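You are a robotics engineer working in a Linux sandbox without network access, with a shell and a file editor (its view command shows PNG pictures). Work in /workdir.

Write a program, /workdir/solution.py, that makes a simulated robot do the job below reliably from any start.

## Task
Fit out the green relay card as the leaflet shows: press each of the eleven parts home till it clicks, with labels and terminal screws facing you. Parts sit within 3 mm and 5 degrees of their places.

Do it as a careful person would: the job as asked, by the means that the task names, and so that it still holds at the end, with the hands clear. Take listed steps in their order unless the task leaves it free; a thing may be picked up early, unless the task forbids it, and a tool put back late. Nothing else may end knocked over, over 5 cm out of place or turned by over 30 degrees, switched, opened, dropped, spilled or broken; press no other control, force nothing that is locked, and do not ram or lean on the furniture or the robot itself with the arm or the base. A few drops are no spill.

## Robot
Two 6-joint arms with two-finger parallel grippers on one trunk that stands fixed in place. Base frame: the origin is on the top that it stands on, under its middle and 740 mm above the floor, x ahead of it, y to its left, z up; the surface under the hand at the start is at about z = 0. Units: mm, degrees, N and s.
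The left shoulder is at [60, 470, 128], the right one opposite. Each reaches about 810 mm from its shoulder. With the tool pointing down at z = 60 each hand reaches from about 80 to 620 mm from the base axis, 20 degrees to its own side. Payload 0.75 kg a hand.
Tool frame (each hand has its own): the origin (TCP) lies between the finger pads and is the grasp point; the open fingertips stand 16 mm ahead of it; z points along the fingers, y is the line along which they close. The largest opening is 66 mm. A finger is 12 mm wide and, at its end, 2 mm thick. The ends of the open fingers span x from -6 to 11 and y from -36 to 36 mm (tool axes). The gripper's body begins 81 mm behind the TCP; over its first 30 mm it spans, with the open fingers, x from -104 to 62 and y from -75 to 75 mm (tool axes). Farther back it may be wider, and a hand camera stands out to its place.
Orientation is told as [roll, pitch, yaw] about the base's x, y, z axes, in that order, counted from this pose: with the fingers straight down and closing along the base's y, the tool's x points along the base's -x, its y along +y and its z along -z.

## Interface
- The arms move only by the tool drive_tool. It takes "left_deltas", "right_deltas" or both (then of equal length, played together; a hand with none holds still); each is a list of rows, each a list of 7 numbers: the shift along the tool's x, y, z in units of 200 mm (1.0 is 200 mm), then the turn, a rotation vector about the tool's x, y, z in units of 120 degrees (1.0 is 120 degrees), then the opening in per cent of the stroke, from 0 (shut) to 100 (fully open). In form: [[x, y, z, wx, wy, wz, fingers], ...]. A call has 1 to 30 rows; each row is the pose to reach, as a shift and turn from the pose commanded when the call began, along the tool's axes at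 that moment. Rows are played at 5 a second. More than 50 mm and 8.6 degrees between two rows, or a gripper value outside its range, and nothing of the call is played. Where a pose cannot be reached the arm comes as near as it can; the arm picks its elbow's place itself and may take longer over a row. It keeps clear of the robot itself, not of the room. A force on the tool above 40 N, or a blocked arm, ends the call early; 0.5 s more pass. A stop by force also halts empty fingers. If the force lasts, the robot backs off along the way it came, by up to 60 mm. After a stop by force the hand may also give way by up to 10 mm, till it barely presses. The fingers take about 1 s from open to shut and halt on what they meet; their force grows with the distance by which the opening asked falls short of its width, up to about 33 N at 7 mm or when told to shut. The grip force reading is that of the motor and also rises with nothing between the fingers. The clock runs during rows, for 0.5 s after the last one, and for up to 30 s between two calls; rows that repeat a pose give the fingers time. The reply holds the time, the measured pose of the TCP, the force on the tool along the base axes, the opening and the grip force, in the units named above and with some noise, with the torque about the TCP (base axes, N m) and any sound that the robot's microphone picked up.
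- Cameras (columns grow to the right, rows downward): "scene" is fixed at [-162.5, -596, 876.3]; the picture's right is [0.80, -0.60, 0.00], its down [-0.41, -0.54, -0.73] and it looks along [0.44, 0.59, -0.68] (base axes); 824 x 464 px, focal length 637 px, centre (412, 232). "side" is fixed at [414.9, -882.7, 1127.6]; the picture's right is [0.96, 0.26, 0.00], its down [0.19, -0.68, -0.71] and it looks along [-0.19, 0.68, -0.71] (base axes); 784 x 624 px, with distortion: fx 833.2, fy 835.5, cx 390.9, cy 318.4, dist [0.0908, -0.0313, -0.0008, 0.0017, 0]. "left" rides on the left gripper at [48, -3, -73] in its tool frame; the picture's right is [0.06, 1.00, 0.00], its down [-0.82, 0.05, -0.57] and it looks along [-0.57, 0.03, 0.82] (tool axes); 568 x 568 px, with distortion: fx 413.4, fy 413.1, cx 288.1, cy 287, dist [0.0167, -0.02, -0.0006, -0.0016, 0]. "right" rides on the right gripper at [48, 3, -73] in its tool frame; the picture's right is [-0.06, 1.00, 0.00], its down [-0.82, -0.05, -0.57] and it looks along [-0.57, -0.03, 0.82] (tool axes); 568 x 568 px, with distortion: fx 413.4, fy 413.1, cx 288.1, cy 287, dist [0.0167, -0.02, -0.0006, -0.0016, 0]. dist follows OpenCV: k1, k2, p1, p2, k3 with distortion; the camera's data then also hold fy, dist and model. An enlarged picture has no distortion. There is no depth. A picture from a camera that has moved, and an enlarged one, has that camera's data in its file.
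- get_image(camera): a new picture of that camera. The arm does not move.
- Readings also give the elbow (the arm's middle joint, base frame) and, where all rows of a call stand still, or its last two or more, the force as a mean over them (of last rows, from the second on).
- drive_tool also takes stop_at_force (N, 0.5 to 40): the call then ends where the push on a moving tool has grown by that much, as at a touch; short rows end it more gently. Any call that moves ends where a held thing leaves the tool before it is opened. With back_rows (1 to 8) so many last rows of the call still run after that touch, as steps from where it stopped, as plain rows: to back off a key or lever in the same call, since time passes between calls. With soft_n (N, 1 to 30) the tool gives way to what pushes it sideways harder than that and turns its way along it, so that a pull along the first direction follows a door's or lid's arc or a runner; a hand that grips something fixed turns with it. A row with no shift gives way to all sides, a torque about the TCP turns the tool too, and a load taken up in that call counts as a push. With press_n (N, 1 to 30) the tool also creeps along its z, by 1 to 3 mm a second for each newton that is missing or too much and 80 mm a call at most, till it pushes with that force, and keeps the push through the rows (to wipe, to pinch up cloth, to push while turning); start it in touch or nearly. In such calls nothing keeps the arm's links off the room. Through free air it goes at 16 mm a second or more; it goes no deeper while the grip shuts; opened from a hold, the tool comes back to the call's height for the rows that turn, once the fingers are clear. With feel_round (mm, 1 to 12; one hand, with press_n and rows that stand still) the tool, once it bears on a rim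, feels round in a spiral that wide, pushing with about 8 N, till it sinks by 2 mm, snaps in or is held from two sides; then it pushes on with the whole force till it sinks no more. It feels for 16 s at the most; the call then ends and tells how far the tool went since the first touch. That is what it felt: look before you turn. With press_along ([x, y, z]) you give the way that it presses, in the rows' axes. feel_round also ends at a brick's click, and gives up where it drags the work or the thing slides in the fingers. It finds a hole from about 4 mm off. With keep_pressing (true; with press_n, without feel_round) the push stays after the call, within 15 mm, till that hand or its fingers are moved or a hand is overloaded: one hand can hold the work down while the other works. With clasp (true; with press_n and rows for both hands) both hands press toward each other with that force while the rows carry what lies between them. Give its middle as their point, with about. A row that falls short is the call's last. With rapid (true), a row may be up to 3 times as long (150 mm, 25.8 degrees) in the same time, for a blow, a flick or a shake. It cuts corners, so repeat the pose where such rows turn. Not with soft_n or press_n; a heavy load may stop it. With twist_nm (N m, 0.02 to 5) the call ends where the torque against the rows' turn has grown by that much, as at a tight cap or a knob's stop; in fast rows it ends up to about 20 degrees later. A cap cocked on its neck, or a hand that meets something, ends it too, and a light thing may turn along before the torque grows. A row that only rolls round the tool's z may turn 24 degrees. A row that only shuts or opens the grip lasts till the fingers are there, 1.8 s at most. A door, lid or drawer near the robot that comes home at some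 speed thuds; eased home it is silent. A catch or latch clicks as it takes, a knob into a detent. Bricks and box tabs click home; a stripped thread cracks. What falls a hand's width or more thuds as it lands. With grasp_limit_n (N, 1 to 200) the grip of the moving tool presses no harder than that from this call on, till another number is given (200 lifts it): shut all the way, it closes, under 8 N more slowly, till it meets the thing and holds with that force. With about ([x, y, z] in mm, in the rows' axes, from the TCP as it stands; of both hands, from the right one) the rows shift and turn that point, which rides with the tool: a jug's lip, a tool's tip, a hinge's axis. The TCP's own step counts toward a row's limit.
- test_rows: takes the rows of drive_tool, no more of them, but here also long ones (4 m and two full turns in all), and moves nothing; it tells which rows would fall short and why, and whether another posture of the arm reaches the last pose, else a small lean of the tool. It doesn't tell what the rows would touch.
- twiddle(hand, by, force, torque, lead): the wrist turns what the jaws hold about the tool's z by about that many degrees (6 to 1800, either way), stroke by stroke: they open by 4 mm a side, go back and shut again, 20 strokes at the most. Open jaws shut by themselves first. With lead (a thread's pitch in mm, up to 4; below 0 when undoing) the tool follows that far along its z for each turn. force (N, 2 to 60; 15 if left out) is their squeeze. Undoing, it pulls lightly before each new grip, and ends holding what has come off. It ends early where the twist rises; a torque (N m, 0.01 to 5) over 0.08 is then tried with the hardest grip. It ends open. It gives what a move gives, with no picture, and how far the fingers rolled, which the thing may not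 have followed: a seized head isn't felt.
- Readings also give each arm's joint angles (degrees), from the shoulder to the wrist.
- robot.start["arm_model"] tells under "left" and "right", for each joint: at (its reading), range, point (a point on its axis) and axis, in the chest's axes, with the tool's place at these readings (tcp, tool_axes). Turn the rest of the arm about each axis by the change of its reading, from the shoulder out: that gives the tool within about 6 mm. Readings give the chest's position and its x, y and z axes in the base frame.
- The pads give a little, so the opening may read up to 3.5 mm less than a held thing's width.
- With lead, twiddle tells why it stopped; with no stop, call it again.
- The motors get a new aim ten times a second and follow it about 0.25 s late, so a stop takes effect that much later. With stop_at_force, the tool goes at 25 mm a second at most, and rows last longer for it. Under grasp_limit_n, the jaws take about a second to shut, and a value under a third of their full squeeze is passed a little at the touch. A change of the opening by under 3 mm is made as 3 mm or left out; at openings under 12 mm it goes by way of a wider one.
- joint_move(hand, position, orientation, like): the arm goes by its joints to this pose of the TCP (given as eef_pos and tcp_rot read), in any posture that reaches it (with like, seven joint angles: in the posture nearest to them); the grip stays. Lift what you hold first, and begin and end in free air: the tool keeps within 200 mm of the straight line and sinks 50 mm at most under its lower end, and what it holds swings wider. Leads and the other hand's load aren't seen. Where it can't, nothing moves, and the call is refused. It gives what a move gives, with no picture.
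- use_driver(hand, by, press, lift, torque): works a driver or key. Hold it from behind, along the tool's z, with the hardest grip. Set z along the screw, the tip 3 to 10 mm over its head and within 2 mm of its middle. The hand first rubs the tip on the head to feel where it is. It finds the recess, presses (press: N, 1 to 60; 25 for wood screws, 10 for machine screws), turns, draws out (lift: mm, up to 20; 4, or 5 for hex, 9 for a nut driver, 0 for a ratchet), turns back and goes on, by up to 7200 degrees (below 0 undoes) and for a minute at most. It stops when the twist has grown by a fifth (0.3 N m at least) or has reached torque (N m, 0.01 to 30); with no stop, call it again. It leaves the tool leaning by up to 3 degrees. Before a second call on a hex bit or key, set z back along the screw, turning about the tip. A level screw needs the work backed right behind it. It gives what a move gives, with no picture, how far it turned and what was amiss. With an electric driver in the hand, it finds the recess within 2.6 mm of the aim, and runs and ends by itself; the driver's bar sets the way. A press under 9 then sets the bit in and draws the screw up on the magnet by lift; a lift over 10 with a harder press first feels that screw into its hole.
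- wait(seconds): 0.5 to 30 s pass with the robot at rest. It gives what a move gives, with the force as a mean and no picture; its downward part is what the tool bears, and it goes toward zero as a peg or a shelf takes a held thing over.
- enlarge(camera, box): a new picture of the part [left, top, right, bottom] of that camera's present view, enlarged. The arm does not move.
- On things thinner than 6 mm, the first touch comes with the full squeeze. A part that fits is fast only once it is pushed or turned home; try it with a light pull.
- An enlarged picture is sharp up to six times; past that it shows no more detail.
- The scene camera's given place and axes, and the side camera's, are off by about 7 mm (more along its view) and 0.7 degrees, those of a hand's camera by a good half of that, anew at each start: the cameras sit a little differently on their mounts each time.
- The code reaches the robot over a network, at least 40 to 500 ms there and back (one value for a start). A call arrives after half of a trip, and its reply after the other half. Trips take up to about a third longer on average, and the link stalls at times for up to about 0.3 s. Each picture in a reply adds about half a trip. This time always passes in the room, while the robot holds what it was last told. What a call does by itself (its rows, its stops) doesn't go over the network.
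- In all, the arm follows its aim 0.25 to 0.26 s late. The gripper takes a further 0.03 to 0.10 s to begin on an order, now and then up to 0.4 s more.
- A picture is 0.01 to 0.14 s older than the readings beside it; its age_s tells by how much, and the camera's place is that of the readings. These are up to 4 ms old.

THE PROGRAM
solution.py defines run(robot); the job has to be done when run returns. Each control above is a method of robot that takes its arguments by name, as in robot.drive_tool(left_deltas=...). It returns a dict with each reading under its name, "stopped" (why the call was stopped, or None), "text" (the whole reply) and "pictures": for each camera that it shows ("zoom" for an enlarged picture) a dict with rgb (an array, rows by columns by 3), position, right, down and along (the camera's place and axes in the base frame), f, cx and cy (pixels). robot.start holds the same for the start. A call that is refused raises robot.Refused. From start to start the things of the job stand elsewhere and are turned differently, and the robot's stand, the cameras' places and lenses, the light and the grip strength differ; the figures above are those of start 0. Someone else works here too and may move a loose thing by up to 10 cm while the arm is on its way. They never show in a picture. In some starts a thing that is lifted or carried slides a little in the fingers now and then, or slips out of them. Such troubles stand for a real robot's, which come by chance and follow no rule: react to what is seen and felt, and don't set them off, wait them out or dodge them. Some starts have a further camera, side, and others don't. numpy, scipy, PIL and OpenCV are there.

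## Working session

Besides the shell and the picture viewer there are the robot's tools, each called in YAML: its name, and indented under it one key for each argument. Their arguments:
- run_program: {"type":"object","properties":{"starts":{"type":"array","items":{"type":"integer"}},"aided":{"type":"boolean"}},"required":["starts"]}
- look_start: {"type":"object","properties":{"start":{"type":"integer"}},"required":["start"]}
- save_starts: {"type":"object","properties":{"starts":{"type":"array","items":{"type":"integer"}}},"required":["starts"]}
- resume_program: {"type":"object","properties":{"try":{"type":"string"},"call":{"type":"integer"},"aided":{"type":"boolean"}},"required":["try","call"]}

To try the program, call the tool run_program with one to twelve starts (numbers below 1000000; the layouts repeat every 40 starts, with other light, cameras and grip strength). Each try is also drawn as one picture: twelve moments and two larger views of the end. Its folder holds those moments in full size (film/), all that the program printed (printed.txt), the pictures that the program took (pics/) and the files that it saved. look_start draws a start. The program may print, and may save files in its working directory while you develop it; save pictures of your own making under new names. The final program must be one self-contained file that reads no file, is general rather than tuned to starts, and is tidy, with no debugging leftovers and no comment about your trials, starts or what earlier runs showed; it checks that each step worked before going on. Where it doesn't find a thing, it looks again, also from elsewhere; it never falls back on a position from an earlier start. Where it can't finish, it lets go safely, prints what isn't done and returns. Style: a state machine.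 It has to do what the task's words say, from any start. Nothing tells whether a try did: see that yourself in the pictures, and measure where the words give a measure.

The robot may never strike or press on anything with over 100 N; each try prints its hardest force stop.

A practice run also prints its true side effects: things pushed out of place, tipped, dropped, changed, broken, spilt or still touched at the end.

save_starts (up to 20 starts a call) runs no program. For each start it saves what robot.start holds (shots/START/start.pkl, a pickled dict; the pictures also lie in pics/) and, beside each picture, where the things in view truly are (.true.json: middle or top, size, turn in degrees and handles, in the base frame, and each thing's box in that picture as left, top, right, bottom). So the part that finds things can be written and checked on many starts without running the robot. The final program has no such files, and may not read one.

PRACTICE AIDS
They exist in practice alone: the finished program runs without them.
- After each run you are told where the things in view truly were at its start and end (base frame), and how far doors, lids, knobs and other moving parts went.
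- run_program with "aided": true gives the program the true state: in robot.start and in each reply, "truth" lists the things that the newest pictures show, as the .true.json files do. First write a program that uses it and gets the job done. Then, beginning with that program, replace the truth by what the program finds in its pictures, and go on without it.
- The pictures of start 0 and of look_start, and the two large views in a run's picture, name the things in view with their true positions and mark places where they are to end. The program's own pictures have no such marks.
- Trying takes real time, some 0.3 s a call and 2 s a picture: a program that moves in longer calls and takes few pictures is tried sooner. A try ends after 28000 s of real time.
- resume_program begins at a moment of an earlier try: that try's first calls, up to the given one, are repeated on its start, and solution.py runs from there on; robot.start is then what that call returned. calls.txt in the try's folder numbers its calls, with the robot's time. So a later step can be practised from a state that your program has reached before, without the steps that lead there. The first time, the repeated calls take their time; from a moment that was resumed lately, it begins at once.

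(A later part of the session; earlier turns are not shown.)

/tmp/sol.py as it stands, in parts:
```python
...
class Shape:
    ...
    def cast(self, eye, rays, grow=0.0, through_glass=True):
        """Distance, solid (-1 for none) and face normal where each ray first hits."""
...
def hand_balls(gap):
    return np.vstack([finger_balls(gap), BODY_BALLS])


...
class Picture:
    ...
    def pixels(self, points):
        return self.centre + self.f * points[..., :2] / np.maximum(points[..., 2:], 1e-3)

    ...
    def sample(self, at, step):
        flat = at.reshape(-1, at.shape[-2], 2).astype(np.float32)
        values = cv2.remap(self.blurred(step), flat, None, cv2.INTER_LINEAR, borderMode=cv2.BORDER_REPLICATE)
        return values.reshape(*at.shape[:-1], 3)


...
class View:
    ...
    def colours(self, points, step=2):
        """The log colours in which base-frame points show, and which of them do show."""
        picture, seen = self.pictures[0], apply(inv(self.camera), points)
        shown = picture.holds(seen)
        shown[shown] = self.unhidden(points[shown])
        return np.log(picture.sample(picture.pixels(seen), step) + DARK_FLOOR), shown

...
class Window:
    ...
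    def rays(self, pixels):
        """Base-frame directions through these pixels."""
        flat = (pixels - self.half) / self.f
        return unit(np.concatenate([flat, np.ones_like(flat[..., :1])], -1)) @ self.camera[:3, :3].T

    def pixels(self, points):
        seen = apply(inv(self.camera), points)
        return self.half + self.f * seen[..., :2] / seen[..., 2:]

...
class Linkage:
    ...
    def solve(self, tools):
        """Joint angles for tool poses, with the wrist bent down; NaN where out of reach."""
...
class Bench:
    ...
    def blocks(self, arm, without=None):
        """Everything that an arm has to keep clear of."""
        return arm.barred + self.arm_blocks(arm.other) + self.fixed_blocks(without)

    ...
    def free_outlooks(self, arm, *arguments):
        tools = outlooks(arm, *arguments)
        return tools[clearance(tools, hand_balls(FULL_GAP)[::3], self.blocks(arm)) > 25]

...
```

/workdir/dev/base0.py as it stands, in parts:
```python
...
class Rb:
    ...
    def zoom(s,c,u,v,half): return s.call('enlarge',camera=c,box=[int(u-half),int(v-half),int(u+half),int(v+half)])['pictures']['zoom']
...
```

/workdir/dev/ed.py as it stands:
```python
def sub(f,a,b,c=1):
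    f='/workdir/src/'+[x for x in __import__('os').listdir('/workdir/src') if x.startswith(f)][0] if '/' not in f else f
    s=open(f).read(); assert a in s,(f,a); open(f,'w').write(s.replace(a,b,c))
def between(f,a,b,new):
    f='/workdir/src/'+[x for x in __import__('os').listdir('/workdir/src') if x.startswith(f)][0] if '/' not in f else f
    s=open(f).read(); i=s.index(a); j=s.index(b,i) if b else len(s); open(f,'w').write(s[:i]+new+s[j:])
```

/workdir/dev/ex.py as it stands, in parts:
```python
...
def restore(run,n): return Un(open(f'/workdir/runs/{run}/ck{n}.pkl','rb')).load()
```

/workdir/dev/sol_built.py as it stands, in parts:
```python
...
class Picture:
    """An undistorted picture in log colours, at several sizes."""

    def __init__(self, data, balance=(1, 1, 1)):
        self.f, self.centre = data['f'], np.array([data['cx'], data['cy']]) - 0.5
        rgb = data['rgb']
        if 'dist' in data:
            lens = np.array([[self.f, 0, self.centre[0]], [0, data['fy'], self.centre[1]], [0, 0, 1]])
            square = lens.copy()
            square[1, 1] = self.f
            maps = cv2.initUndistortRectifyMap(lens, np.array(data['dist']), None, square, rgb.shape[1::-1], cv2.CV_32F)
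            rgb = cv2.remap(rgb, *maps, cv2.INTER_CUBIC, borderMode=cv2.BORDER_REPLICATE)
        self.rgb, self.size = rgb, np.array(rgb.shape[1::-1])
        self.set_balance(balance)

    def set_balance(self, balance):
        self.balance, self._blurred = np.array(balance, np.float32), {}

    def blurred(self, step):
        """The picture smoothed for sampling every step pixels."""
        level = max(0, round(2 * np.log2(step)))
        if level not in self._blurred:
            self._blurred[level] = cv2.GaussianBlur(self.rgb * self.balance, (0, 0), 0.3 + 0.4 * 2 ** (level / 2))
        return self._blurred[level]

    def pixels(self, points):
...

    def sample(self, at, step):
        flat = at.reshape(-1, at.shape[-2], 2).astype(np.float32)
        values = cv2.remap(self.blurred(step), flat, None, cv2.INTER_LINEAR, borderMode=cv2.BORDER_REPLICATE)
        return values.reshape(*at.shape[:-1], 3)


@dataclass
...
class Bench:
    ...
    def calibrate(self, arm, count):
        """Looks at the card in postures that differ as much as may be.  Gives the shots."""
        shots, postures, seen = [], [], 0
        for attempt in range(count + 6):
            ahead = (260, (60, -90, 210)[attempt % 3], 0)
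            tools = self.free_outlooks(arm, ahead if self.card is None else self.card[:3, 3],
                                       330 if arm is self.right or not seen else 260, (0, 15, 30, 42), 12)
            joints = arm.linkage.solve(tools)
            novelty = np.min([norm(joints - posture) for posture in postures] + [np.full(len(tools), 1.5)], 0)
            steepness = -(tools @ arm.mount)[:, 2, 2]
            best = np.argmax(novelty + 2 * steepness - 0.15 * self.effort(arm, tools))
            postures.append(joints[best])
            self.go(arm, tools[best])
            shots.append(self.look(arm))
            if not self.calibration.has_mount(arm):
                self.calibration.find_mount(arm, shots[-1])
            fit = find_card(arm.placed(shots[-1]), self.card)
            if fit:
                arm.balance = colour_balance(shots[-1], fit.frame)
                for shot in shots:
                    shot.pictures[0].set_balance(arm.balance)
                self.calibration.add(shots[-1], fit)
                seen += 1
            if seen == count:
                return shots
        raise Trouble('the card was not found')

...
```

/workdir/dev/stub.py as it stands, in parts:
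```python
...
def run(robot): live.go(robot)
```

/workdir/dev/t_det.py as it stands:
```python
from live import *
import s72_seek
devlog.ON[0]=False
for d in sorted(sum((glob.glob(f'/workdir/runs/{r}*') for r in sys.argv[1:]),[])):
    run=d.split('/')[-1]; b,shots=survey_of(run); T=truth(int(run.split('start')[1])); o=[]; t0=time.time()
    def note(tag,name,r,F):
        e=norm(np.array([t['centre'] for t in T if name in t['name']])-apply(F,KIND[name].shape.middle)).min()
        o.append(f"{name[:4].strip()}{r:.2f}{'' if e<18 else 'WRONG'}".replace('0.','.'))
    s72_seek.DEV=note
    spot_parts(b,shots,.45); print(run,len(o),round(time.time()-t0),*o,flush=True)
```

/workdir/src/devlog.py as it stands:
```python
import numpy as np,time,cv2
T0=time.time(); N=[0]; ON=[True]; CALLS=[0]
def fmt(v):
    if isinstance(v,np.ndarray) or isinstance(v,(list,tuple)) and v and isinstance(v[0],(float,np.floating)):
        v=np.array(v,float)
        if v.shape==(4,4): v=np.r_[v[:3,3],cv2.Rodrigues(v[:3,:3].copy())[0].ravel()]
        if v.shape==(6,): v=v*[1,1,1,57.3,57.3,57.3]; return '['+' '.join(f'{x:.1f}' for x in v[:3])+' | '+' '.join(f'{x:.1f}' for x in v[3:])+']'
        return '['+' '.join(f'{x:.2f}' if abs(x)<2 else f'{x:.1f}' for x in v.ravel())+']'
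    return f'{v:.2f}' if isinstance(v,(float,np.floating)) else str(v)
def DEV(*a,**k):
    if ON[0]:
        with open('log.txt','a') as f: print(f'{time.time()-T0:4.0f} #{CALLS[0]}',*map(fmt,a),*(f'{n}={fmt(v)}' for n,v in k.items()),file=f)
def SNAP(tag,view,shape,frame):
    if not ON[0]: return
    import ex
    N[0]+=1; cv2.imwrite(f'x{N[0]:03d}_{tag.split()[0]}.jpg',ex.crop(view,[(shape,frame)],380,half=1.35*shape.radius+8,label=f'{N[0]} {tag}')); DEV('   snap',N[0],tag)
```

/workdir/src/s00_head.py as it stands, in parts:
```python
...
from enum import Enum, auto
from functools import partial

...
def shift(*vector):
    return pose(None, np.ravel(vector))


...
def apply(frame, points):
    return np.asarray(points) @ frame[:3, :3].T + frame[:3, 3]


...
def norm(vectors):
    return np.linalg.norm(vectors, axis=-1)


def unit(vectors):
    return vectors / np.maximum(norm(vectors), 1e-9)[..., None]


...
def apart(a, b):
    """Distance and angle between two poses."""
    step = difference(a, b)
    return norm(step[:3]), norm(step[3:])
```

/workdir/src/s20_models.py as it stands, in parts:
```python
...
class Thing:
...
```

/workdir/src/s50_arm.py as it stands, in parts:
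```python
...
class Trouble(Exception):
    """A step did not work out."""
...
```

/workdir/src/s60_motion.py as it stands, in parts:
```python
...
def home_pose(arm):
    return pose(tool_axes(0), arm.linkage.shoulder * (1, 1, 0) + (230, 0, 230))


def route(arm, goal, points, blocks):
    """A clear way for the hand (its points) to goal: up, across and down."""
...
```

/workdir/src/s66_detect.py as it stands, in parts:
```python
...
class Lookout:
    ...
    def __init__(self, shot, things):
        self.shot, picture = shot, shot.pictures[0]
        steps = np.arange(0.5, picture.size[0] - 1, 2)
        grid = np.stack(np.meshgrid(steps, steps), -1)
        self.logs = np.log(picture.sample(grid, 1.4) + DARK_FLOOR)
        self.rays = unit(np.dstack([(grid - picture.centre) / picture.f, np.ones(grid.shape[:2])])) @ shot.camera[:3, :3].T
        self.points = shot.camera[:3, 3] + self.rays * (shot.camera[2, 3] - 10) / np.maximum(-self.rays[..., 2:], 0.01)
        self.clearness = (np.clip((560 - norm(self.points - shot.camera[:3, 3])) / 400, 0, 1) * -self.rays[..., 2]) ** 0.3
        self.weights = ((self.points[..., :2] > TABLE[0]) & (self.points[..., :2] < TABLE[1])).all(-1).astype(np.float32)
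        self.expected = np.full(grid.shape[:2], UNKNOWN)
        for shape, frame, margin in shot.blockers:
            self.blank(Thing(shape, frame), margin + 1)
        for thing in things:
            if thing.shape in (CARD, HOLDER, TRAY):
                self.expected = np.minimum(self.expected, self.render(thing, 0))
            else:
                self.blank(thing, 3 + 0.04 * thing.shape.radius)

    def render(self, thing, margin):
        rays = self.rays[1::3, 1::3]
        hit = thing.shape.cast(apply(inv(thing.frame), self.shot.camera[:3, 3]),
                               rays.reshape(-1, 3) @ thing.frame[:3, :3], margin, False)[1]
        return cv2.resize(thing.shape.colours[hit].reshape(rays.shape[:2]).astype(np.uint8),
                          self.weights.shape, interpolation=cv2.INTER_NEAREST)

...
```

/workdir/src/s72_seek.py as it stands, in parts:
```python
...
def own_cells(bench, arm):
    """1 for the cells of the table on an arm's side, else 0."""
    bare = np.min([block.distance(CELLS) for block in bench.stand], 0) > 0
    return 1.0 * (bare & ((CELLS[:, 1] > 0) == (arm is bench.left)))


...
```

```bash
cd /workdir/src; cat s40_kin.py s45_room.py s50_arm.py s55_calib.py s60_motion.py
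```

```text
from s00_head import *


# ---------------------------------------------------------------- kinematics

FINGERS_DOWN = np.diag([-1.0, 1.0, -1.0])
REAL_JOINTS = [0, 1, 3, 4, 5, 6]
JOINT_AXES = (2, 1, 1, 2, 1, 2)


def spin(axis, angles):
    """Rotation matrices about a coordinate axis, for an array of angles."""
    a, b = (axis + 1) % 3, (axis + 2) % 3
    result = np.zeros(np.shape(angles) + (3, 3))
    result[..., axis, axis] = 1
    result[..., a, a] = result[..., b, b] = np.cos(angles)
    result[..., b, a] = np.sin(angles)
    result[..., a, b] = -result[..., b, a]
    return result


def tool_axes(yaw, pitch=0.0):
    """The tool pointing down, tipped back by pitch, its camera facing the way yaw."""
    return rot(EZ * yaw) @ rot(EY * pitch) @ FINGERS_DOWN


class Linkage:
    """The geometry of one arm.  Joint angles count alike for both arms."""

    def __init__(self, model, chest):
        points, axes = np.array(model['point']), np.array(model['axis'])
        self.signs = np.array([axes[0, 2], 1, 1, axes[0, 2], 1, axes[0, 2]])
        self.limits = np.sort(np.array(model['range'])[REAL_JOINTS] * self.signs[:, None], 1) * DEG
        self.shoulder = points[1] + chest
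        angles = self.angles(model['at'])
        upper = (spin(2, angles[0]) @ spin(1, angles[1])).T @ (points[3] - points[1])
        self.upper, self.upper_lean = norm(upper), np.arctan2(upper[0], upper[2])
        self.forearm, self.hand = norm(points[5] - points[3]), norm(model['tcp'] - points[5])
        self.links = np.array([0 * EZ, upper * (1, 0, 1), self.forearm * EZ, 0 * EZ, 0 * EZ, self.hand * EZ])

    def angles(self, readings):
        return np.array(readings)[REAL_JOINTS] * self.signs * DEG

    def chain(self, joints):
        """The tool's pose, and a point and the direction of each joint's axis."""
        axes, origin, points, directions = np.eye(3), self.shoulder, [], []
        for axis, angle, link in zip(JOINT_AXES, joints, self.links):
            points.append(origin)
            directions.append(axes[:, axis])
            axes = axes @ spin(axis, angle)
            origin = origin + axes @ link
        return pose(axes, origin), np.array(points), np.array(directions)

    def tool(self, joints):
        return self.chain(joints)[0]

    def jacobian(self, joints, point=None):
        """Motion of a point on the tool (the TCP if none), and the tool's turn, for each joint."""
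        tool, points, directions = self.chain(joints)
        return np.c_[np.cross(directions, (tool[:3, 3] if point is None else point) - points), directions].T

    def solve(self, tools):
        """Joint angles for tool poses, with the wrist bent down; NaN where out of reach."""
        wrist = tools[..., :3, 3] - self.hand * tools[..., :3, 2] - self.shoulder
        span = norm(wrist)
        cosine = (span ** 2 - self.upper ** 2 - self.forearm ** 2) / (2 * self.upper * self.forearm)
        bend = np.arccos(np.where(np.abs(cosine) < 1, cosine, np.nan))
        waist = np.arctan2(wrist[..., 1], wrist[..., 0])
        lift = (np.arctan2(norm(wrist[..., :2]), wrist[..., 2]) - self.upper_lean
                - np.arctan2(self.forearm * np.sin(bend), self.upper + self.forearm * cosine))
        elbow = bend + self.upper_lean
        hand = np.swapaxes(spin(2, waist) @ spin(1, lift + elbow), -1, -2) @ tools[..., :3, :3]
        return np.stack([waist, lift, elbow, np.arctan2(hand[..., 1, 2], hand[..., 0, 2]),
                         np.arccos(np.clip(hand[..., 2, 2], -1, 1)), np.arctan2(hand[..., 2, 1], -hand[..., 2, 0])], -1)
from s25_hand import *


# ---------------------------------------------------------------- obstacles

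@dataclass
class Block:
    """A box about a frame's origin, grown by rounding across that frame's z."""
    frame: np.ndarray
    half: np.ndarray
    rounding: float = 0.0

    def distance(self, points):
        beyond = np.abs(apply(inv(self.frame), points)) - self.half
        across = norm(np.maximum(beyond[:, :2], 0)) + np.minimum(beyond[:, :2].max(1), 0) - self.rounding
        return (np.hypot(np.maximum(across, 0), np.maximum(beyond[:, 2], 0))
                + np.minimum(np.maximum(across, beyond[:, 2]), 0))


def blocks_of(shape, frame):
    """A block round each solid of a shape, but for the slight ones."""
    bounds = [(solid.rings.min((0, 1)), solid.rings.max((0, 1))) for solid in shape.solids]
    return [Block(frame @ shift((low + high) / 2), (high - low) / 2) for low, high in bounds
            if (high - low).min() > 0.5 and (high - low).max() > 4.5]


def rod(start, end, radius):
    start, end = np.array(start, float), np.array(end, float)
    along = unit(end - start)
    across = unit(np.cross(along, (0.36, 0.8, 0.48)))
    return Block(pose(np.c_[across, np.cross(along, across), along], (start + end) / 2),
                 EZ * norm(end - start) / 2, radius)


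def clearance(tools, points, blocks, floor=0.0, far=30.0):
    """For each tool pose, how far its points (with their radii) stay off the blocks and the table."""
    tools = np.reshape(tools, (-1, 4, 4))
    placed = (points[:, :3] @ np.swapaxes(tools[:, :3, :3], 1, 2) + tools[:, None, :3, 3]).reshape(-1, 3)
    radii = np.tile(points[:, 3], len(tools))
    room = np.minimum(placed[:, 2] - floor - radii, far)
    x, y, z = placed.T.copy()
    for block in blocks:
        reach = np.abs(block.frame[:3, :3]) @ (block.half + block.rounding * (EX + EY)) + far + points[:, 3].max()
        middle = block.frame[:3, 3]
        near = np.flatnonzero((z < middle[2] + reach[2]) & (np.abs(x - middle[0]) < reach[0])
                              & (np.abs(y - middle[1]) < reach[1]))
        if len(near):
            room[near] = np.minimum(room[near], block.distance(placed[near]) - radii[near])
    return room.reshape(len(tools), len(points)).min(1)
from s45_room import *
from s30_vision import *
from s40_kin import *


# ---------------------------------------------------------------- driving an arm

ROW_SHIFT, ROW_TURN, MOST_ROWS = 200.0, 120 * DEG, 30
FINGER_GIVE = 0.036  # by how many mm a newton the fingers stand wider than is read
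STIFFNESS = np.array([43, 265, 227, 78, 37, 10.4]) * 1000  # of the joints, in N mm a radian


class Trouble(Exception):
    """A step did not work out."""


def camera_pose(data):
    left, _, right = np.linalg.svd(np.stack([data['right'], data['down'], data['along']], 1))
    return pose(left @ right, data['position'])


def line(start, goal, stride):
    """Poses along a straight line, at most stride mm apart."""
    step = difference(goal, start)
    count = int(max(norm(step[:3]) / stride, norm(step[3:]) / (7 * DEG))) + 1
    return [nudge(start, step * (k + 1) / count) for k in range(count)]


class Arm:
    """One arm and its camera.  All poses are true ones: the readings' errors are taken out."""

    def __init__(self, robot, side):
        self.robot, self.side, self.other = robot, side, None
        self.linkage = Linkage(robot.start['arm_model'][side], robot.start['chest position'])
        self.offsets, self.local_offsets, self.turning = np.zeros((3, 6))
        self.opening, self.heard, self.balance = FULL_GAP, '', np.ones(3)
        self.foot = self.linkage.shoulder * (1, 1, 0)
        self.barred = [rod(self.foot, self.foot + 84 * EZ, 118), rod(self.foot, self.foot + 300 * EZ, 70)]
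        self.read(robot.start)
        self.command = self.reading
        self.goal = self.tool
        self.lens = Picture(robot.start['pictures'][side])
        self.told_mount = inv(self.reading) @ camera_pose(robot.start['pictures'][side])
        self.mount = self.told_mount

    def read(self, reply):
        angles = reply[self.side + '_tcp_rot']
        self.reading = pose(Rotation.from_euler('xyz', angles, degrees=True).as_matrix() @ FINGERS_DOWN,
                            reply[self.side + '_eef_pos'])
        self.read_joints = self.joints_at(self.reading, self.linkage.angles(reply[self.side + '_joint angles']))
        self.gap, self.squeeze = reply[self.side + '_finger_gap'], reply[self.side + '_finger_force']
        self.force = np.array(reply[self.side + '_contact_force'])
        self.heard += ''.join(row for row in reply['text'].splitlines() if row.startswith('heard'))

    def joints_at(self, reading, near):
        """The joint readings, with their rounding made good from the pose that was read."""
        weights = np.array([1, 1, 1, 100, 100, 100])
        slopes = self.linkage.jacobian(near) * weights[:, None]
        miss = difference(reading, self.linkage.tool(near)) * weights
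        return near + np.linalg.solve(slopes.T @ slopes + 2500 * np.eye(6), slopes.T @ miss)

    @property
    def joints(self):
        return self.read_joints + self.offsets + self.local_offsets

    @property
    def tool(self):
        return self.linkage.tool(self.joints)

    def trailing(self, joints):
        """How far the joints stay off their aims, by their friction and the way they last turned."""
        stretch = (norm((self.linkage.tool(joints) @ (0, 0, -170, 1))[:2] - self.linkage.shoulder[:2]) - 290) / 200
        sag = np.array([0, 0.67 + 0.52 * stretch, 0.42, 0, 0, 0])
        friction = np.array([0.16, 0.56 + 0.28 * stretch, 0.43, 0.17, 0.21, 0.14])
        return (sag - friction * self.turning) * DEG

    def command_for(self, goal, push=(0, 0, 0), point=TIP):
        """The command that brings the tool from its last goal to this one, and pushes there with a force."""
        joints, before = self.linkage.solve(np.array([goal, self.goal]))
        if not np.isfinite(joints - before).all():
            raise Trouble('a pose is out of reach')
        self.turning = np.clip(self.turning + (joints - before) / (0.1 * DEG), -1, 1)
        self.goal = goal
        give = np.array(push) @ self.linkage.jacobian(joints, apply(goal, point))[:3] / STIFFNESS
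        return self.linkage.tool(joints + give - self.trailing(joints) - self.offsets - self.local_offsets)

    def barred_at(self, tool):
        """Where the zone round the arm's foot, which the robot bars by its readings, truly lies for a hand near this pose."""
        error = tool @ inv(self.linkage.tool(self.linkage.solve(tool) - self.offsets))
        return [Block(error @ block.frame, block.half, block.rounding + 2) for block in self.barred]

    def rows(self, commands):
        steps = [difference(inv(self.command) @ command, np.eye(4)) for command in commands]
        return {self.side + '_deltas': [[*step[:3] / ROW_SHIFT, *step[3:] / ROW_TURN, 100 * self.opening / FULL_GAP]
                                        for step in steps]}

    def may_go(self, goal):
        """Whether the robot lets the hand go straight to a pose near by."""
        aim = self.command @ inv(self.tool) @ goal
        return 'fall short' not in self.robot.test_rows(**self.rows(line(self.command, aim, 10)))['text']

    def play(self, aims, rest=0):
        """Sends these commands, and stays at the last for some rows.  Gives why the arm was stopped, or None."""
        commands = [self.command]
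        for aim in aims:
            commands += line(commands[-1], aim, 48)
        commands = commands[1:] + commands[-1:] * rest
        for first in range(0, len(commands), MOST_ROWS):
            batch = commands[first:first + MOST_ROWS]
            reply = self.robot.drive_tool(**self.rows(batch))
            self.command = batch[-1]
            self.read(reply)
            if reply['stopped'] or 'out of reach' in reply['text']:
                DEV('STOP', [row for row in reply['text'].splitlines() if 'reach' in row])
                self.other.read(reply)
                for arm in (self, self.other):
                    arm.command = arm.reading
                    arm.jump(arm.tool)
                return reply['stopped'] or 'out of reach'
        return None

    def drive(self, goals, rest=0):
        """Goes through these poses, from where the hand truly is."""
        self.goal, self.turning = self.tool, np.zeros(6)
        return self.play([self.command_for(goal) for goal in goals], rest)

    def move(self, *goals, stride=6, rest=0):
        """Goes to these poses one after the other, in straight lines."""
        stopped = self.drive([step for a, b in zip((self.tool, *goals), goals) for step in line(a, b, stride)], rest)
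        if stopped:
            raise Trouble('the hand was stopped: ' + stopped)

    def push(self, forces, point):
        """Pushes on what it touches with these forces in turn, at a point on the tool, straight below its last goal."""
        goal = shift(0, 0, -self.miss(point)[2] - 2) @ self.goal
        self.goal, self.turning = self.tool, np.zeros(6)
        return self.play([self.command_for(goal, force, point) for force in forces], 1)

    def miss(self, point=TIP):
        """How far a point on the tool is short of its goal."""
        return apply(self.goal, point) - apply(self.tool, point)

    def line_up(self, goal, tolerance, point=TIP):
        """Goes to goal, and on again till a point on the tool is near enough over its place."""
        for allowance in (1, 1.2, 1.4, 1.6):
            far = norm((apply(goal, point) - apply(self.tool, point))[:2]) > 8
            self.move(*[shift(0, 0, 6) @ goal] * int(far), goal, rest=1)
            DEV('   line up', self.miss(point), force=self.force)
            if norm(self.miss(point) * (1, 1, 0.3)) < tolerance * allowance:
                return
            if norm(self.miss(point)) > 4 and norm(self.force) > 14:
                break
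        if norm(self.miss(point)) > 4:
            raise Trouble('the hand is held off its place')

    def jump(self, goal):
        """Goes to a pose by the joints, after which the commanded pose is known exactly.  Gives whether it could."""
        command = self.command_for(goal)
        angles = Rotation.from_matrix(command[:3, :3] @ FINGERS_DOWN).as_euler('xyz', degrees=True)
        like = np.insert(self.linkage.solve(command) * self.linkage.signs / DEG, 2, 0)
        try:
            self.read(self.robot.joint_move(hand=self.side, position=command[:3, 3].tolist(),
                                            orientation=angles.tolist(), like=like.tolist()))
        except self.robot.Refused as refusal:
            DEV('JUMP REFUSED', refusal)
            return False
        self.command = command
        return True

    def grip(self, opening):
        self.opening = min(opening, FULL_GAP)
        self.play([], 1)

    def look(self, points=None, border=10):
        """A view through the hand's camera, enlarged to these points if any are given."""
        self.read(self.robot.wait(seconds=0.5))
        size = self.lens.size
        low, high = 0 * size, size
        if points is not None:
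            at = self.lens.pixels(apply(inv(self.tool @ self.mount), points))
            low, high = np.clip(at.min(0) - border, 0, size), np.clip(at.max(0) + border, 0, size)
        side = max((high - low).max(), size[0] / 6)
        corner = np.clip((low + high - side) / 2, 0, size - side)
        data = self.robot.enlarge(camera=self.side, box=[int(v) for v in (*corner, *(corner + side))])['pictures']['zoom']
        return self.placed(Shot(None, [Picture(data, self.balance)], arm=self, joints=self.read_joints,
                                gap=self.gap + FINGER_GIVE * self.squeeze))

    def anchor(self, shot, correction):
        """Takes it that the hand truly was where this correction puts it when it took the shot."""
        joints = self.linkage.solve(correction @ shot.tool)
        if np.isfinite(joints).all():
            self.local_offsets = (joints - shot.joints - self.offsets + np.pi) % (2 * np.pi) - np.pi
        self.placed(shot)

    def placed(self, shot):
        """Sets where a shot was taken from, by the present calibration."""
        shot.tool = self.linkage.tool(shot.joints + self.offsets + self.local_offsets)
        shot.camera = shot.tool @ self.mount
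        shot.blockers[:1] = [(finger_shape(shot.gap), shot.tool, 0.8)]
        return shot


@dataclass
class Shot(View):
    """A view from a hand's camera."""
    arm: Arm = None
    joints: np.ndarray = None
    gap: float = FULL_GAP
    tool: np.ndarray = None
from s50_arm import *


# ---------------------------------------------------------------- calibration

def carry(origin, point, axes):
    """Turns a step about origin, told along axes, into a base-frame step about point."""
    return np.block([[axes, np.cross(axes.T, point - origin).T], [np.zeros((3, 3)), axes]])


class Calibration:
    """Finds the card's pose, the joints' offsets and the cameras' mounts from views of the card."""

    def __init__(self, arms):
        self.arms, self.card, self.sightings, self.mounts = arms, None, [], {}

    def has_mount(self, arm):
        return arm in self.mounts

    def find_mount(self, arm, shot):
        """Places the camera on the hand by where the open fingers show in its picture."""
        fingers = Shape([solid.moved(inv(arm.told_mount)) for solid in finger_shape(FULL_GAP).solids])
        fit = fit_shape([View(np.eye(4), shot.pictures)], fingers, np.eye(4), [10, 8, 6, 4, 2, 1, 1], 1,
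                        belief(5, 0.4 * DEG))
        if fit.quality > 0.75:
            arm.mount = arm.told_mount @ inv(fit.frame)
            at_tips = carry(arm.mount[:3, 3], TIP, np.eye(3))
            self.mounts[arm] = arm.mount, at_tips.T @ belief(0.05, 0.4 * DEG) @ at_tips

    def add(self, shot, fit):
        self.sightings.append((shot.arm, shot.joints, inv(shot.camera) @ fit.frame, np.linalg.inv(fit.information)))
        self.card = fit.frame if self.card is None else self.card
        for _ in range(4):
            self.improve()

    def improve(self):
        size = 6 + 12 * len(self.arms)
        weight, pull = np.zeros((size, size)), np.zeros(size)
        lean = np.cross(EZ, self.card[:3, 2])
        priors = [(np.r_[0, 0, self.card[2, 3], lean], belief((1e3, 1e3, 0.05), (1e-4, 1e-4, 1)))]
        for arm in self.arms:
            mount, trust = self.mounts.get(arm, (arm.told_mount, belief(5, 0.4 * DEG)))
            priors += [(arm.offsets, np.eye(6) / (np.array([1, 1, 1, 3, 3, 4]) * DEG) ** 2),
                       (difference(arm.mount, mount), trust)]
        for index, (miss, trust) in enumerate(priors):
            block = slice(6 * index, 6 * index + 6)
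            weight[block, block], pull[block] = trust, trust @ miss
        for arm, joints, seen, spread in self.sightings:
            tool = arm.linkage.tool(joints + arm.offsets)
            camera = tool @ arm.mount
            card = camera @ seen
            by_joints = arm.linkage.jacobian(joints + arm.offsets, card[:3, 3])
            first = 6 + 12 * self.arms.index(arm)
            slopes = np.zeros((6, size))
            slopes[:, :6] = -np.eye(6)
            slopes[:, first:first + 12] = np.c_[by_joints, carry(camera[:3, 3], card[:3, 3], tool[:3, :3])]
            trust = np.linalg.inv(4 * spread + by_joints @ by_joints.T * (0.03 * DEG) ** 2
                                  + np.linalg.inv(belief(0.15, 0.05 * DEG)))
            miss = difference(card, self.card)
            if sum(other is arm for other, *_ in self.sightings) > 4:
                trust /= 1 + miss @ trust @ miss / 60
            weight += slopes.T @ trust @ slopes
            pull += slopes.T @ trust @ miss
        steps = -np.linalg.solve(weight, pull).reshape(-1, 6)
        self.card = nudge(self.card, steps[0])
        for arm, offsets, mount in zip(self.arms, steps[1::2], steps[2::2]):
            arm.offsets, arm.mount = arm.offsets + offsets, nudge(arm.mount, mount)
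from s45_room import *
from s55_calib import *


# ---------------------------------------------------------------- finding a way

JOINT_MARGIN = np.array([8, 5, 24, 70, 8, 10]) * DEG
LEAST_WRIST_BEND = 14 * DEG
WAY_ROOM = 17.0


def slack(arm, joints):
    """How far joint angles stay inside the range that is used; below zero where they do not."""
    low, high = arm.linkage.limits.T + (JOINT_MARGIN, -JOINT_MARGIN)
    low[4], high[2] = LEAST_WRIST_BEND, 168 * DEG
    return np.nan_to_num(np.minimum(joints - low, high - joints).min(-1), nan=-1)


def lifted(arm, tool, points, level):
    """Poses that raise the lowest point to level: straight up while the arm reaches, then by the shoulder."""
    rise = level - (apply(tool, points[:, :3])[:, 2] - points[:, 3]).min()
    poses = [tool]
    while rise > 0.1:
        step = min(rise, 10 + 10 * len(poses), 35)
        higher = shift(0, 0, step) @ poses[-1]
        if slack(arm, arm.linkage.solve(higher)) < -2 * DEG:
            reach = norm((poses[-1][:3, 3] - arm.linkage.shoulder)[:2])
            higher = arm.linkage.tool(arm.linkage.solve(poses[-1]) - np.eye(6)[1] * step / max(reach, 200))
        poses.append(higher)
        rise -= step
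    return poses


def sweep(arm, start, goal):
    """Poses from start to goal with all joints turning evenly, gentle at both ends."""
    first, last = arm.linkage.solve(start), arm.linkage.solve(goal)
    probes = [arm.linkage.tool(first + (last - first) * share) for share in np.linspace(0, 1, 7)]
    steps = np.array([apart(a, b) for a, b in zip(probes, probes[1:])]) / (44, 6.5 * DEG)
    length = np.r_[0, np.cumsum(steps.max(1) + 1e-6)]
    strides = np.r_[0.4, np.ones(int(length[-1] + 0.1)), 0.5, 0.1]
    shares = np.interp(np.cumsum(strides) / strides.sum() * length[-1], length, np.linspace(0, 1, 7))
    return [arm.linkage.tool(first + (last - first) * share) for share in shares]


def home_pose(arm):
    return pose(tool_axes(0), arm.linkage.shoulder * (1, 1, 0) + (230, 0, 230))


def route(arm, goal, points, blocks):
    """A clear way for the hand (its points) to goal: up, across and down."""
    start = arm.tool
    first, last = arm.linkage.solve(start), arm.linkage.solve(goal)
    drawn_in = arm.linkage.solve(home_pose(arm))
    drawn_in[[0, 5]] = (first + last)[[0, 5]] / 2
    ways = []
    for by_way_of in ([], [arm.linkage.tool(drawn_in)]):
        for level in (WAY_ROOM + 5, 50, 70, 90, 130, 190):
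            up, down = lifted(arm, start, points, level), lifted(arm, goal, points, level)[::-1]
            stops = [up[-1], *by_way_of, down[0]]
            across = [step for a, b in zip(stops, stops[1:]) for step in sweep(arm, a, b)]
            dense = [step for a, b in zip([up[-1]] + across, across) for step in line(a, b, 16)]
            room = clearance(dense, points, blocks).min()
            ways.append((room, up[1:] + across + down[1:]))
            if room >= WAY_ROOM:
                return ways[-1][1]
    room, way = max(ways, key=lambda entry: entry[0])
    if room < min(4, clearance(start, points, blocks)[0] - 1):
        raise Trouble('there is no clear way')
    return way


def outlooks(arm, targets, distance, slants, rolls=8):
    """Tool poses in reach whose camera sees a target between the fingers, slanted that far from above."""
    sight = unit(np.array([-0.5, 0, 0.87]))
    level = rot(EY * np.arcsin(-sight[0]))
    leans = [rot(np.array([np.cos(a), np.sin(a), 0]) * slant * DEG)
             for slant in slants for a in np.arange(8 if slant else 1) * np.pi / 4]
    axes = np.array([lean @ tool_axes(yaw) @ level for lean in leans for yaw in np.arange(rolls) * 2 * np.pi / rolls])
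    targets = np.reshape(targets, (-1, 1, 3))
    tools = np.tile(np.eye(4), (len(targets), len(axes), 1, 1))
    tools[..., :3, :3], tools[..., :3, 3] = axes, targets - axes @ (arm.mount[:3, 3] + distance * sight)
    tools = tools.reshape(-1, 4, 4)
    return tools[slack(arm, arm.linkage.solve(tools)) > 0]
```

```bash
cd /workdir/dev; python - <<'E'
from PIL import Image; import glob
print({Image.open(f).size for f in glob.glob('/workdir/runs/037_start162/pics/*zoom.png')})
E
sed -n 40,80p live.py; cat ex.py | cut -c1-220 | head -70; tail -5 ../runs/037_start171/plays.txt | cut -c1-200; for s in 160 164 166 171; do ls ../runs/037_start$s/pics | grep -c zoom.png; done
```

```text
{(568, 568)}
    info={}
    try: info=json.loads([l for l in open(d+'/looks.txt') if l.startswith(f'{call} ')][0].split(' ',1)[1])
    except Exception: pass
    b=job.bench; a=getattr(b,side or info.get('side') or job.arm.side)
    data=json.load(open(f.replace('.png','.json'))); data['rgb']=cv2.imread(f)[:,:,::-1].copy()
    a.local_offsets=np.array(info.get('local',np.zeros(6))); a.gap=gap if gap is not None else info.get('gap',a.gap)
    a.read_joints=np.array(info['joints']) if 'joints' in info else a.linkage.solve(camera_pose(data)@inv(a.told_mount))
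    return job,a.placed(Shot(None,[Picture(data,a.balance)],arm=a,joints=a.read_joints,gap=a.gap))
_look=Arm.look
def _logged(self,*a,**k):
    s=_look(self,*a,**k)
    with open('looks.txt','a') as f: print(devlog.CALLS[0],json.dumps(dict(side=self.side,gap=self.gap,local=self.local_offsets.tolist(),joints=self.read_joints.tolist())),file=f)
    return s
Arm.look=_logged
def remount(b):
    c=b.calibration
    for a in b.arms:
        m=c.mounts[a][0]; C=carry(m[:3,3],TIP,np.eye(3)); c.mounts[a]=m,C.T@belief(.05,.4*DEG)@C
    for _ in range(4): c.improve()
_play=Arm.play
def _played(self,aims,rest=0):
    r=_play(self,aims,rest)
    if r is None:
        with open('plays.txt','a') as f: print(devlog.CALLS[0],json.dumps(dict(side=self.side,cmd=self.linkage.solve(self.command).tolist(),read=self.read_joints.tolist(),turning=self.turning.tolist(),force=self.force.tolist(),gap=self.gap,n=len(aims),rest=rest)),file=f)
    return r
Arm.play=_played
def survey_of(run):
    """bench after the survey and its shots"""
    d=f'/workdir/runs/{run}'; n=sorted(int(re.findall(r'ck(\d+)',c)[0]) for c in glob.glob(d+'/ck*.pkl'))[1]
    b=restore(run,n).bench; shots=[]
    calls=[int(l.split()[0]) for l in open(d+'/calls.txt') if 'enlarge' in l]
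    files=dict(zip(calls,sorted(glob.glob(d+'/pics/*_zoom.png'),key=lambda f:int(f.split('/')[-1].split('_')[0]))))
    for l in open(d+'/looks.txt'):
        c=int(l.split()[0]); info=json.loads(l.split(' ',1)[1])
        if c>n: break
        a=getattr(b,info['side']); f=files[c]; data=json.load(open(f.replace('.png','.json'))); data['rgb']=cv2.imread(f)[:,:,::-1].copy()
        a.local_offsets=np.zeros(6); a.read_joints=np.array(info['joints']) if 'joints' in info else a.linkage.solve(camera_pose(data)@inv(a.told_mount))
        a.other.read_joints=a.other.linkage.solve(home_pose(a.other))
        a.look=lambda *x: a.placed(Shot(None,[Picture(data,a.balance)],arm=a,joints=a.read_joints,gap=66))
        shots.append(b.look(a)); del a.look
    for p in b.parts: p.frame=None
import sys; sys.path[:0]=['/workdir/src','/workdir/dev']
from s80_handle import *
import devlog
import pickle,time,ba
np.set_printoptions(precision=2,suppress=True,linewidth=200)
U=np.array([1,1,1,1/DEG,1/DEG,1/DEG])
def aimat(arm,P,dist,yaw,pitch=0,roll=0,ray=(-.45,0,.89)):
    R=tool_axes(yaw*DEG,pitch*DEG)@rot(EX*roll*DEG); return pose(R,np.array(P,float)-R@(arm.mount[:3,3]+np.array(ray)*dist))
def calibrate(robot):
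    a=Arm(robot,'left'); cal=Calibration([a]); C=pose(rot(-EZ*np.pi/2),(252,70,0))
    for k,(d,y,p,r) in enumerate(((300,-80,0,0),(230,-170,10,0),(200,10,15,0),(170,-60,20,10),(230,-70,-15,-10))):
        a.jump(aimat(a,(250,80,16),d,y,p,r)); a.drive([],1); s=a.look()
        if k==0: cal.find_mount(a,s); a.placed(s)
        f=fit_shape([s],CARD,C if cal.card is None else cal.card,[20,16,12,8,4,2,1,1],2,belief(30,.1))
        if f.quality<.65: f=fit_shape([s],CARD,f.frame,[12,8,6,4,2,1,1],2,belief(30,.1))
        if f.quality<.65: print('bad',f.quality); continue
        cal.add(s,f); print('cal',round(f.quality,2),a.offsets/DEG,difference(a.mount,a.told_mount)*U,cal.card[:3,3])
    print(np.array(cal.misses)*U)
    return a,cal
N=[0]
def snap(s,items,tag):
    N[0]+=1; cv2.imwrite(f'x{N[0]:03d}_{tag}.png',ba.draw(s,items,reach=.7))
def settle(a,goal,tol=.6,n=6,off=np.eye(4),gain=.8,ztol=1.2):
    for i in range(n):
        e=difference(goal@off,a.tool@off); print('  settle',e*U,a.force)
        if norm(e[:2])<tol and abs(e[2])<ztol: return True
        a.trim=a.trim+e*([gain]*3+[.3]*3); a.move(goal)
def locate(a,shape,xy,bases,yaw=-60,pitch=15):
    P=np.r_[xy,10]; a.jump(aimat(a,P,210,yaw,pitch)); a.drive([],1)
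    s=a.look(P+grid_points((-40,-40,-10),(40,40,40),100)); best=[]
    w=Window(s,s.pictures[0],P+[0,0,8],70,.7)
    for B in bases:
        for y in range(0,360,8):
            F=turn(EZ*y*DEG)@B; c=apply(F,shape.corners); F=shift(np.r_[xy,0]-np.r_[apply(F,shape.middle)[:2],c[:,2].min()])@F
            best.append(w.match(shape,F,16))
    best.sort(key=lambda b:-b[0])
    f=max((fit_shape([s],shape,F,[3,2,1.5,1,.7],1,belief((5,5,.7),(.03,.03,.2))) for _,F in best[:4]),key=lambda f:f.quality)
    print('located',best[0][0],f.quality,f.frame[:3,3]); snap(s,[(shape,f.frame)],'loc'); return f.frame
def inhand(a,shape,G,tag,cal=None):
    s=a.look(apply(a.tool@G,shape.corners),40)
    f=fit_shape([s],shape,s.tool@G,[3,2,1.5,1,.7,.5],.7,belief(3,.1)); G2=inv(s.tool)@f.frame
    print(tag,'q',round(f.quality,2),'slip',difference(G2,G)*U,'sd',np.sqrt(np.diag(np.linalg.inv(f.information)))*U,'gap',a.gap,a.squeeze)
    if cal: print('   in card',difference(inv(cal.card)@f.frame,np.eye(4))*U)
    snap(s,[(shape,f.frame)],tag); return G2
def keep(name,**k):
    a=k['a']; r=a.robot; a.robot=None; pickle.dump(k,open('/workdir/dev/'+name+'.pkl','wb')); a.robot=r
def back(robot,name):
    k=pickle.load(open('/workdir/dev/'+name+'.pkl','rb')); k['a'].robot=robot; k['a'].read(robot.start); return k
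def sound(a):
    t=[l for l in a.heard.split('\n') if not l.startswith(('left_','right_','time_s','chest','left joints allow','right joints allow')) and l]; a.heard=''; return t
def loadshot(a,f,gap):
    import json
    d=json.load(open(f.replace('.png','.json'))); d['rgb']=cv2.imread(f)[:,:,::-1].copy()
    return a.placed(Shot(None,[Picture(d)],arm=a,joints=a.linkage.solve(camera_pose(d)@inv(a.told_mount)),gap=gap))
def survey(start):
    import glob
    import s70_bench; s70_bench.Thing=Thing
    b,shots=pickle.load(open(sorted(glob.glob(f'/workdir/runs/*_start{start}/survey.pkl'))[-1],'rb'))
    for s in shots:
        s.arm.placed(s)
        if not hasattr(s.arm,'balance'): s.arm.balance=colour_balance(s,b.card)
        s.pictures[0].set_balance(s.arm.balance)
    return b,shots
def truth(start):
    import glob,json
    T={}
    for f in glob.glob(f'/workdir/shots/{start%40}/pics/*.true.json'):
        for t in json.load(open(f))['things']: T[t['name'],tuple(t['centre'])]=t
    return list(T.values())
def crop(view,items,size=230,half=None,reach=.8,label=''):
72 {"side": "right", "cmd": [0.9324906604995491, 0.37998546662609467, 1.1574076911534041, 0.6812112732937111, 1.4622480452604818, 1.3613037561933394], "read": [0.9297721313369111, 0.3830673546746951, 
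76 {"side": "right", "cmd": [1.2340459580281233, 0.015641621353424062, 1.6638625880049447, 0.1693822887494897, 0.6979930322685242, 2.734860704658872], "read": [1.2282260964474998, 0.04418260992037684,
80 {"side": "right", "cmd": [1.330979690904389, 0.6557100952926855, 0.562476788573582, -0.01010909156653048, 1.5234111974343885, 2.86466375502461], "read": [1.331127481139366, 0.6477506592442746, 0.61
84 {"side": "right", "cmd": [0.4931313556351612, -0.375300307063261, 1.9989430287641272, 0.243494024601396, 0.9804414569161282, 2.8230418478337884], "read": [0.49267530090402994, -0.36136081944670845,
88 {"side": "right", "cmd": [0.7702104275687149, -0.34334117733614844, 2.0807599049377323, 0.7353059117726057, 1.2990402897257538, 2.3175029204236672], "read": [0.7700150635148993, -0.3455975963833593
16
15
16
21
```

```bash
cd /workdir/dev; cat > _e.py <<'E'
from ed import *
sub('s00','from functools import partial','from functools import lru_cache, partial')
sub('s30','''        self.set_balance(balance)

    def set_balance(self, balance):
        self.balance, self._blurred = np.array(balance, np.float32), {}

    def blurred(self, step):
        """The picture smoothed for sampling every step pixels."""
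        level = max(0, round(2 * np.log2(step)))
        if level not in self._blurred:
            self._blurred[level] = cv2.GaussianBlur(self.rgb * self.balance, (0, 0), 0.3 + 0.4 * 2 ** (level / 2))
        return self._blurred[level]
''','''        self.balance = balance

    @lru_cache(maxsize=16)
    def blurred(self, level, balance):
        return cv2.GaussianBlur(self.rgb * np.float32(balance), (0, 0), 0.3 + 0.4 * 2 ** (level / 2))
''')
sub('s30','''    def sample(self, at, step):
        flat = at.reshape(-1, at.shape[-2], 2).astype(np.float32)
        values = cv2.remap(self.blurred(step), flat, None, cv2.INTER_LINEAR, borderMode=cv2.BORDER_REPLICATE)
''','''    def sample(self, at, step):
        """The colours at these pixels, smoothed for samples that lie step pixels apart."""
        smooth = self.blurred(max(0, round(2 * np.log2(step))), tuple(self.balance))
        flat = at.reshape(-1, at.shape[-2], 2).astype(np.float32)
        values = cv2.remap(smooth, flat, None, cv2.INTER_LINEAR, borderMode=cv2.BORDER_REPLICATE)
''')
sub('s30','"""An undistorted picture in log colours, at several sizes."""','"""An undistorted picture, with the gains that balance its colours."""')
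sub('s70','shot.pictures[0].set_balance(arm.balance)','shot.pictures[0].balance = arm.balance')
sub('s60','''        raise Trouble('there is no clear way')''','''        DEV('NO WAY', start, goal, [float(w[0]) for w in ways], first / DEG / 57.3 * 57.3, last / DEG)
        raise Trouble('there is no clear way')''')
E
python _e.py; grep -n "set_balance\|_blurred\|\.blurred" ../src/*.py *.py | grep -v "good_\|sol_built\|_e.py"; python - <<'E'
import subprocess,resource,time
t=time.time(); subprocess.run(['python','t_det.py','036_start142']); print(resource.getrusage(resource.RUSAGE_CHILDREN).ru_maxrss/1024,'MB',time.time()-t)
E
python - <<'E'
import json,numpy as np
for l in open('/workdir/runs/037_start171/looks.txt'):
    c,j=l.split(' ',1); j=json.loads(j); print(c,j['side'],np.round(np.degrees(j['joints'])))
    if int(c)>45: break
E
```

```text
../src/s30_vision.py:55:        smooth = self.blurred(max(0, round(2 * np.log2(step))), tuple(self.balance))
ex.py:62:        s.pictures[0].set_balance(s.arm.balance)
036_start142 11 81 proc.71 time.69 rela.75 rela.74 rela.57 gree.69 oran.54 red.61 beig.64 grey.78 fuse.75
286.15625 MB 82.11668705940247
6 left [-41.   5.  92. -39.  86. -64.]
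10 left [ -61.    9.   88.  -28.   46. -138.]
14 left [-49. -19. 144. -87.  20. -93.]
19 left [-58.  22.  72.  -4. 103.   3.]
23 left [-86.  36.  59.  42. 107.  70.]
27 left [-30. -25. 118.  19.  62. 145.]
31 left [-17. -10. 111.  35.  59. 157.]
37 left [-41.   2.  94. -36.  86. -64.]
41 left [-73.  34.  55.  10. 117. -15.]
45 left [-88.  22.  81.  43.  93.  56.]
49 left [-74.   4. 101.  27.  56. 125.]
```

```bash
cd /workdir/dev; cat > _e.py <<'E'
from ed import *
sub('s66','''        self.rays = unit(np.dstack([(grid - picture.centre) / picture.f, np.ones(grid.shape[:2])])) @ shot.camera[:3, :3].T
        self.points = shot.camera[:3, 3] + self.rays * (shot.camera[2, 3] - 10) / np.maximum(-self.rays[..., 2:], 0.01)
        self.clearness = (np.clip((560 - norm(self.points - shot.camera[:3, 3])) / 400, 0, 1) * -self.rays[..., 2]) ** 0.3
''','''        rays = unit(np.dstack([(grid - picture.centre) / picture.f, np.ones(grid.shape[:2])])) @ shot.camera[:3, :3].T
        distance = (shot.camera[2, 3] - 10) / np.maximum(-rays[..., 2], 0.01)
        self.rays = rays[1::3, 1::3].copy()
        self.points = np.float32(shot.camera[:3, 3] + rays * distance[..., None])
        self.clearness = np.float32(np.clip((560 - distance) / 400, 0, 1) * -rays[..., 2]) ** 0.3
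''')
sub('s66','np.full(grid.shape[:2], UNKNOWN)','np.full(grid.shape[:2], UNKNOWN, np.uint8)')
sub('s66','''        rays = self.rays[1::3, 1::3]
        hit = thing.shape.cast(apply(inv(thing.frame), self.shot.camera[:3, 3]),
                               rays.reshape(-1, 3) @ thing.frame[:3, :3], margin, False)[1]
        return cv2.resize(thing.shape.colours[hit].reshape(rays.shape[:2]).astype(np.uint8),''','''        hit = thing.shape.cast(apply(inv(thing.frame), self.shot.camera[:3, 3]),
                               self.rays.reshape(-1, 3) @ thing.frame[:3, :3], margin, False)[1]
        return cv2.resize(thing.shape.colours[hit].reshape(self.rays.shape[:2]).astype(np.uint8),''')
E
python _e.py
cat > t_route.py <<'E'
from live import *
import s60_motion
devlog.ON[0]=False
job=restore('037_start162',68 if False else sorted(int(re.findall(r'ck(\d+)',c)[0]) for c in glob.glob('/workdir/runs/037_start162/ck*.pkl'))[1]); b=job.bench
if sys.argv[1]=='survey':
    b.things=[Thing(LEAFLET, shift(420, y, 0) @ LEAFLET_SLOPE) for y in (-560, -140, 280)]+[Thing(WALL, shift(610, 0, 0))]
    for p in b.parts: p.frame=None
rng=np.random.default_rng(0)
for a in b.arms:
    a.other.read_joints=a.other.linkage.solve(home_pose(a.other))-a.other.offsets; a.other.local_offsets=np.zeros(6); a.local_offsets=np.zeros(6)
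    need=own_cells(b,a); targets=np.unique(np.round(CELLS[need>.3]/90)*90,axis=0)
    tools=b.free_outlooks(a,targets,320,(0,22)) if sys.argv[1]=='survey' else b.free_outlooks(a,targets,190,(22,40))
    bad=0; N=int(sys.argv[2]); t0=time.time()
    for k in range(N):
        i,j=rng.integers(len(tools),size=2); a.read_joints=a.linkage.solve(tools[i])-a.offsets
        try: route(a,tools[j],hand_balls(66),b.blocks(a))
        except Trouble:
            bad+=1
            if bad<5: print(np.round(a.joints/DEG),np.round(tools[i][:3,3]),np.round(a.linkage.solve(tools[j])/DEG),np.round(tools[j][:3,3]))
    print(a.side,len(tools),bad,N,time.time()-t0)
E
python t_route.py survey 200; python t_route.py close 200
```

```text
[-80. -36. 131.  37.  87.  46.] [205. 325. 219.] [  26.   19.   79.  -48.   83. -106.] [533. 540. 217.]
left 1477 1 200 2.4138102531433105
right 1144 0 200 2.1821699142456055
left 2335 0 200 5.249718904495239
[44. 17. 99. -8. 58. 48.] [ 392. -181.   75.] [122.  24.  98. -22. 101.  -4.] [ -37. -176.   87.]
right 1700 1 200 3.9241106510162354
```

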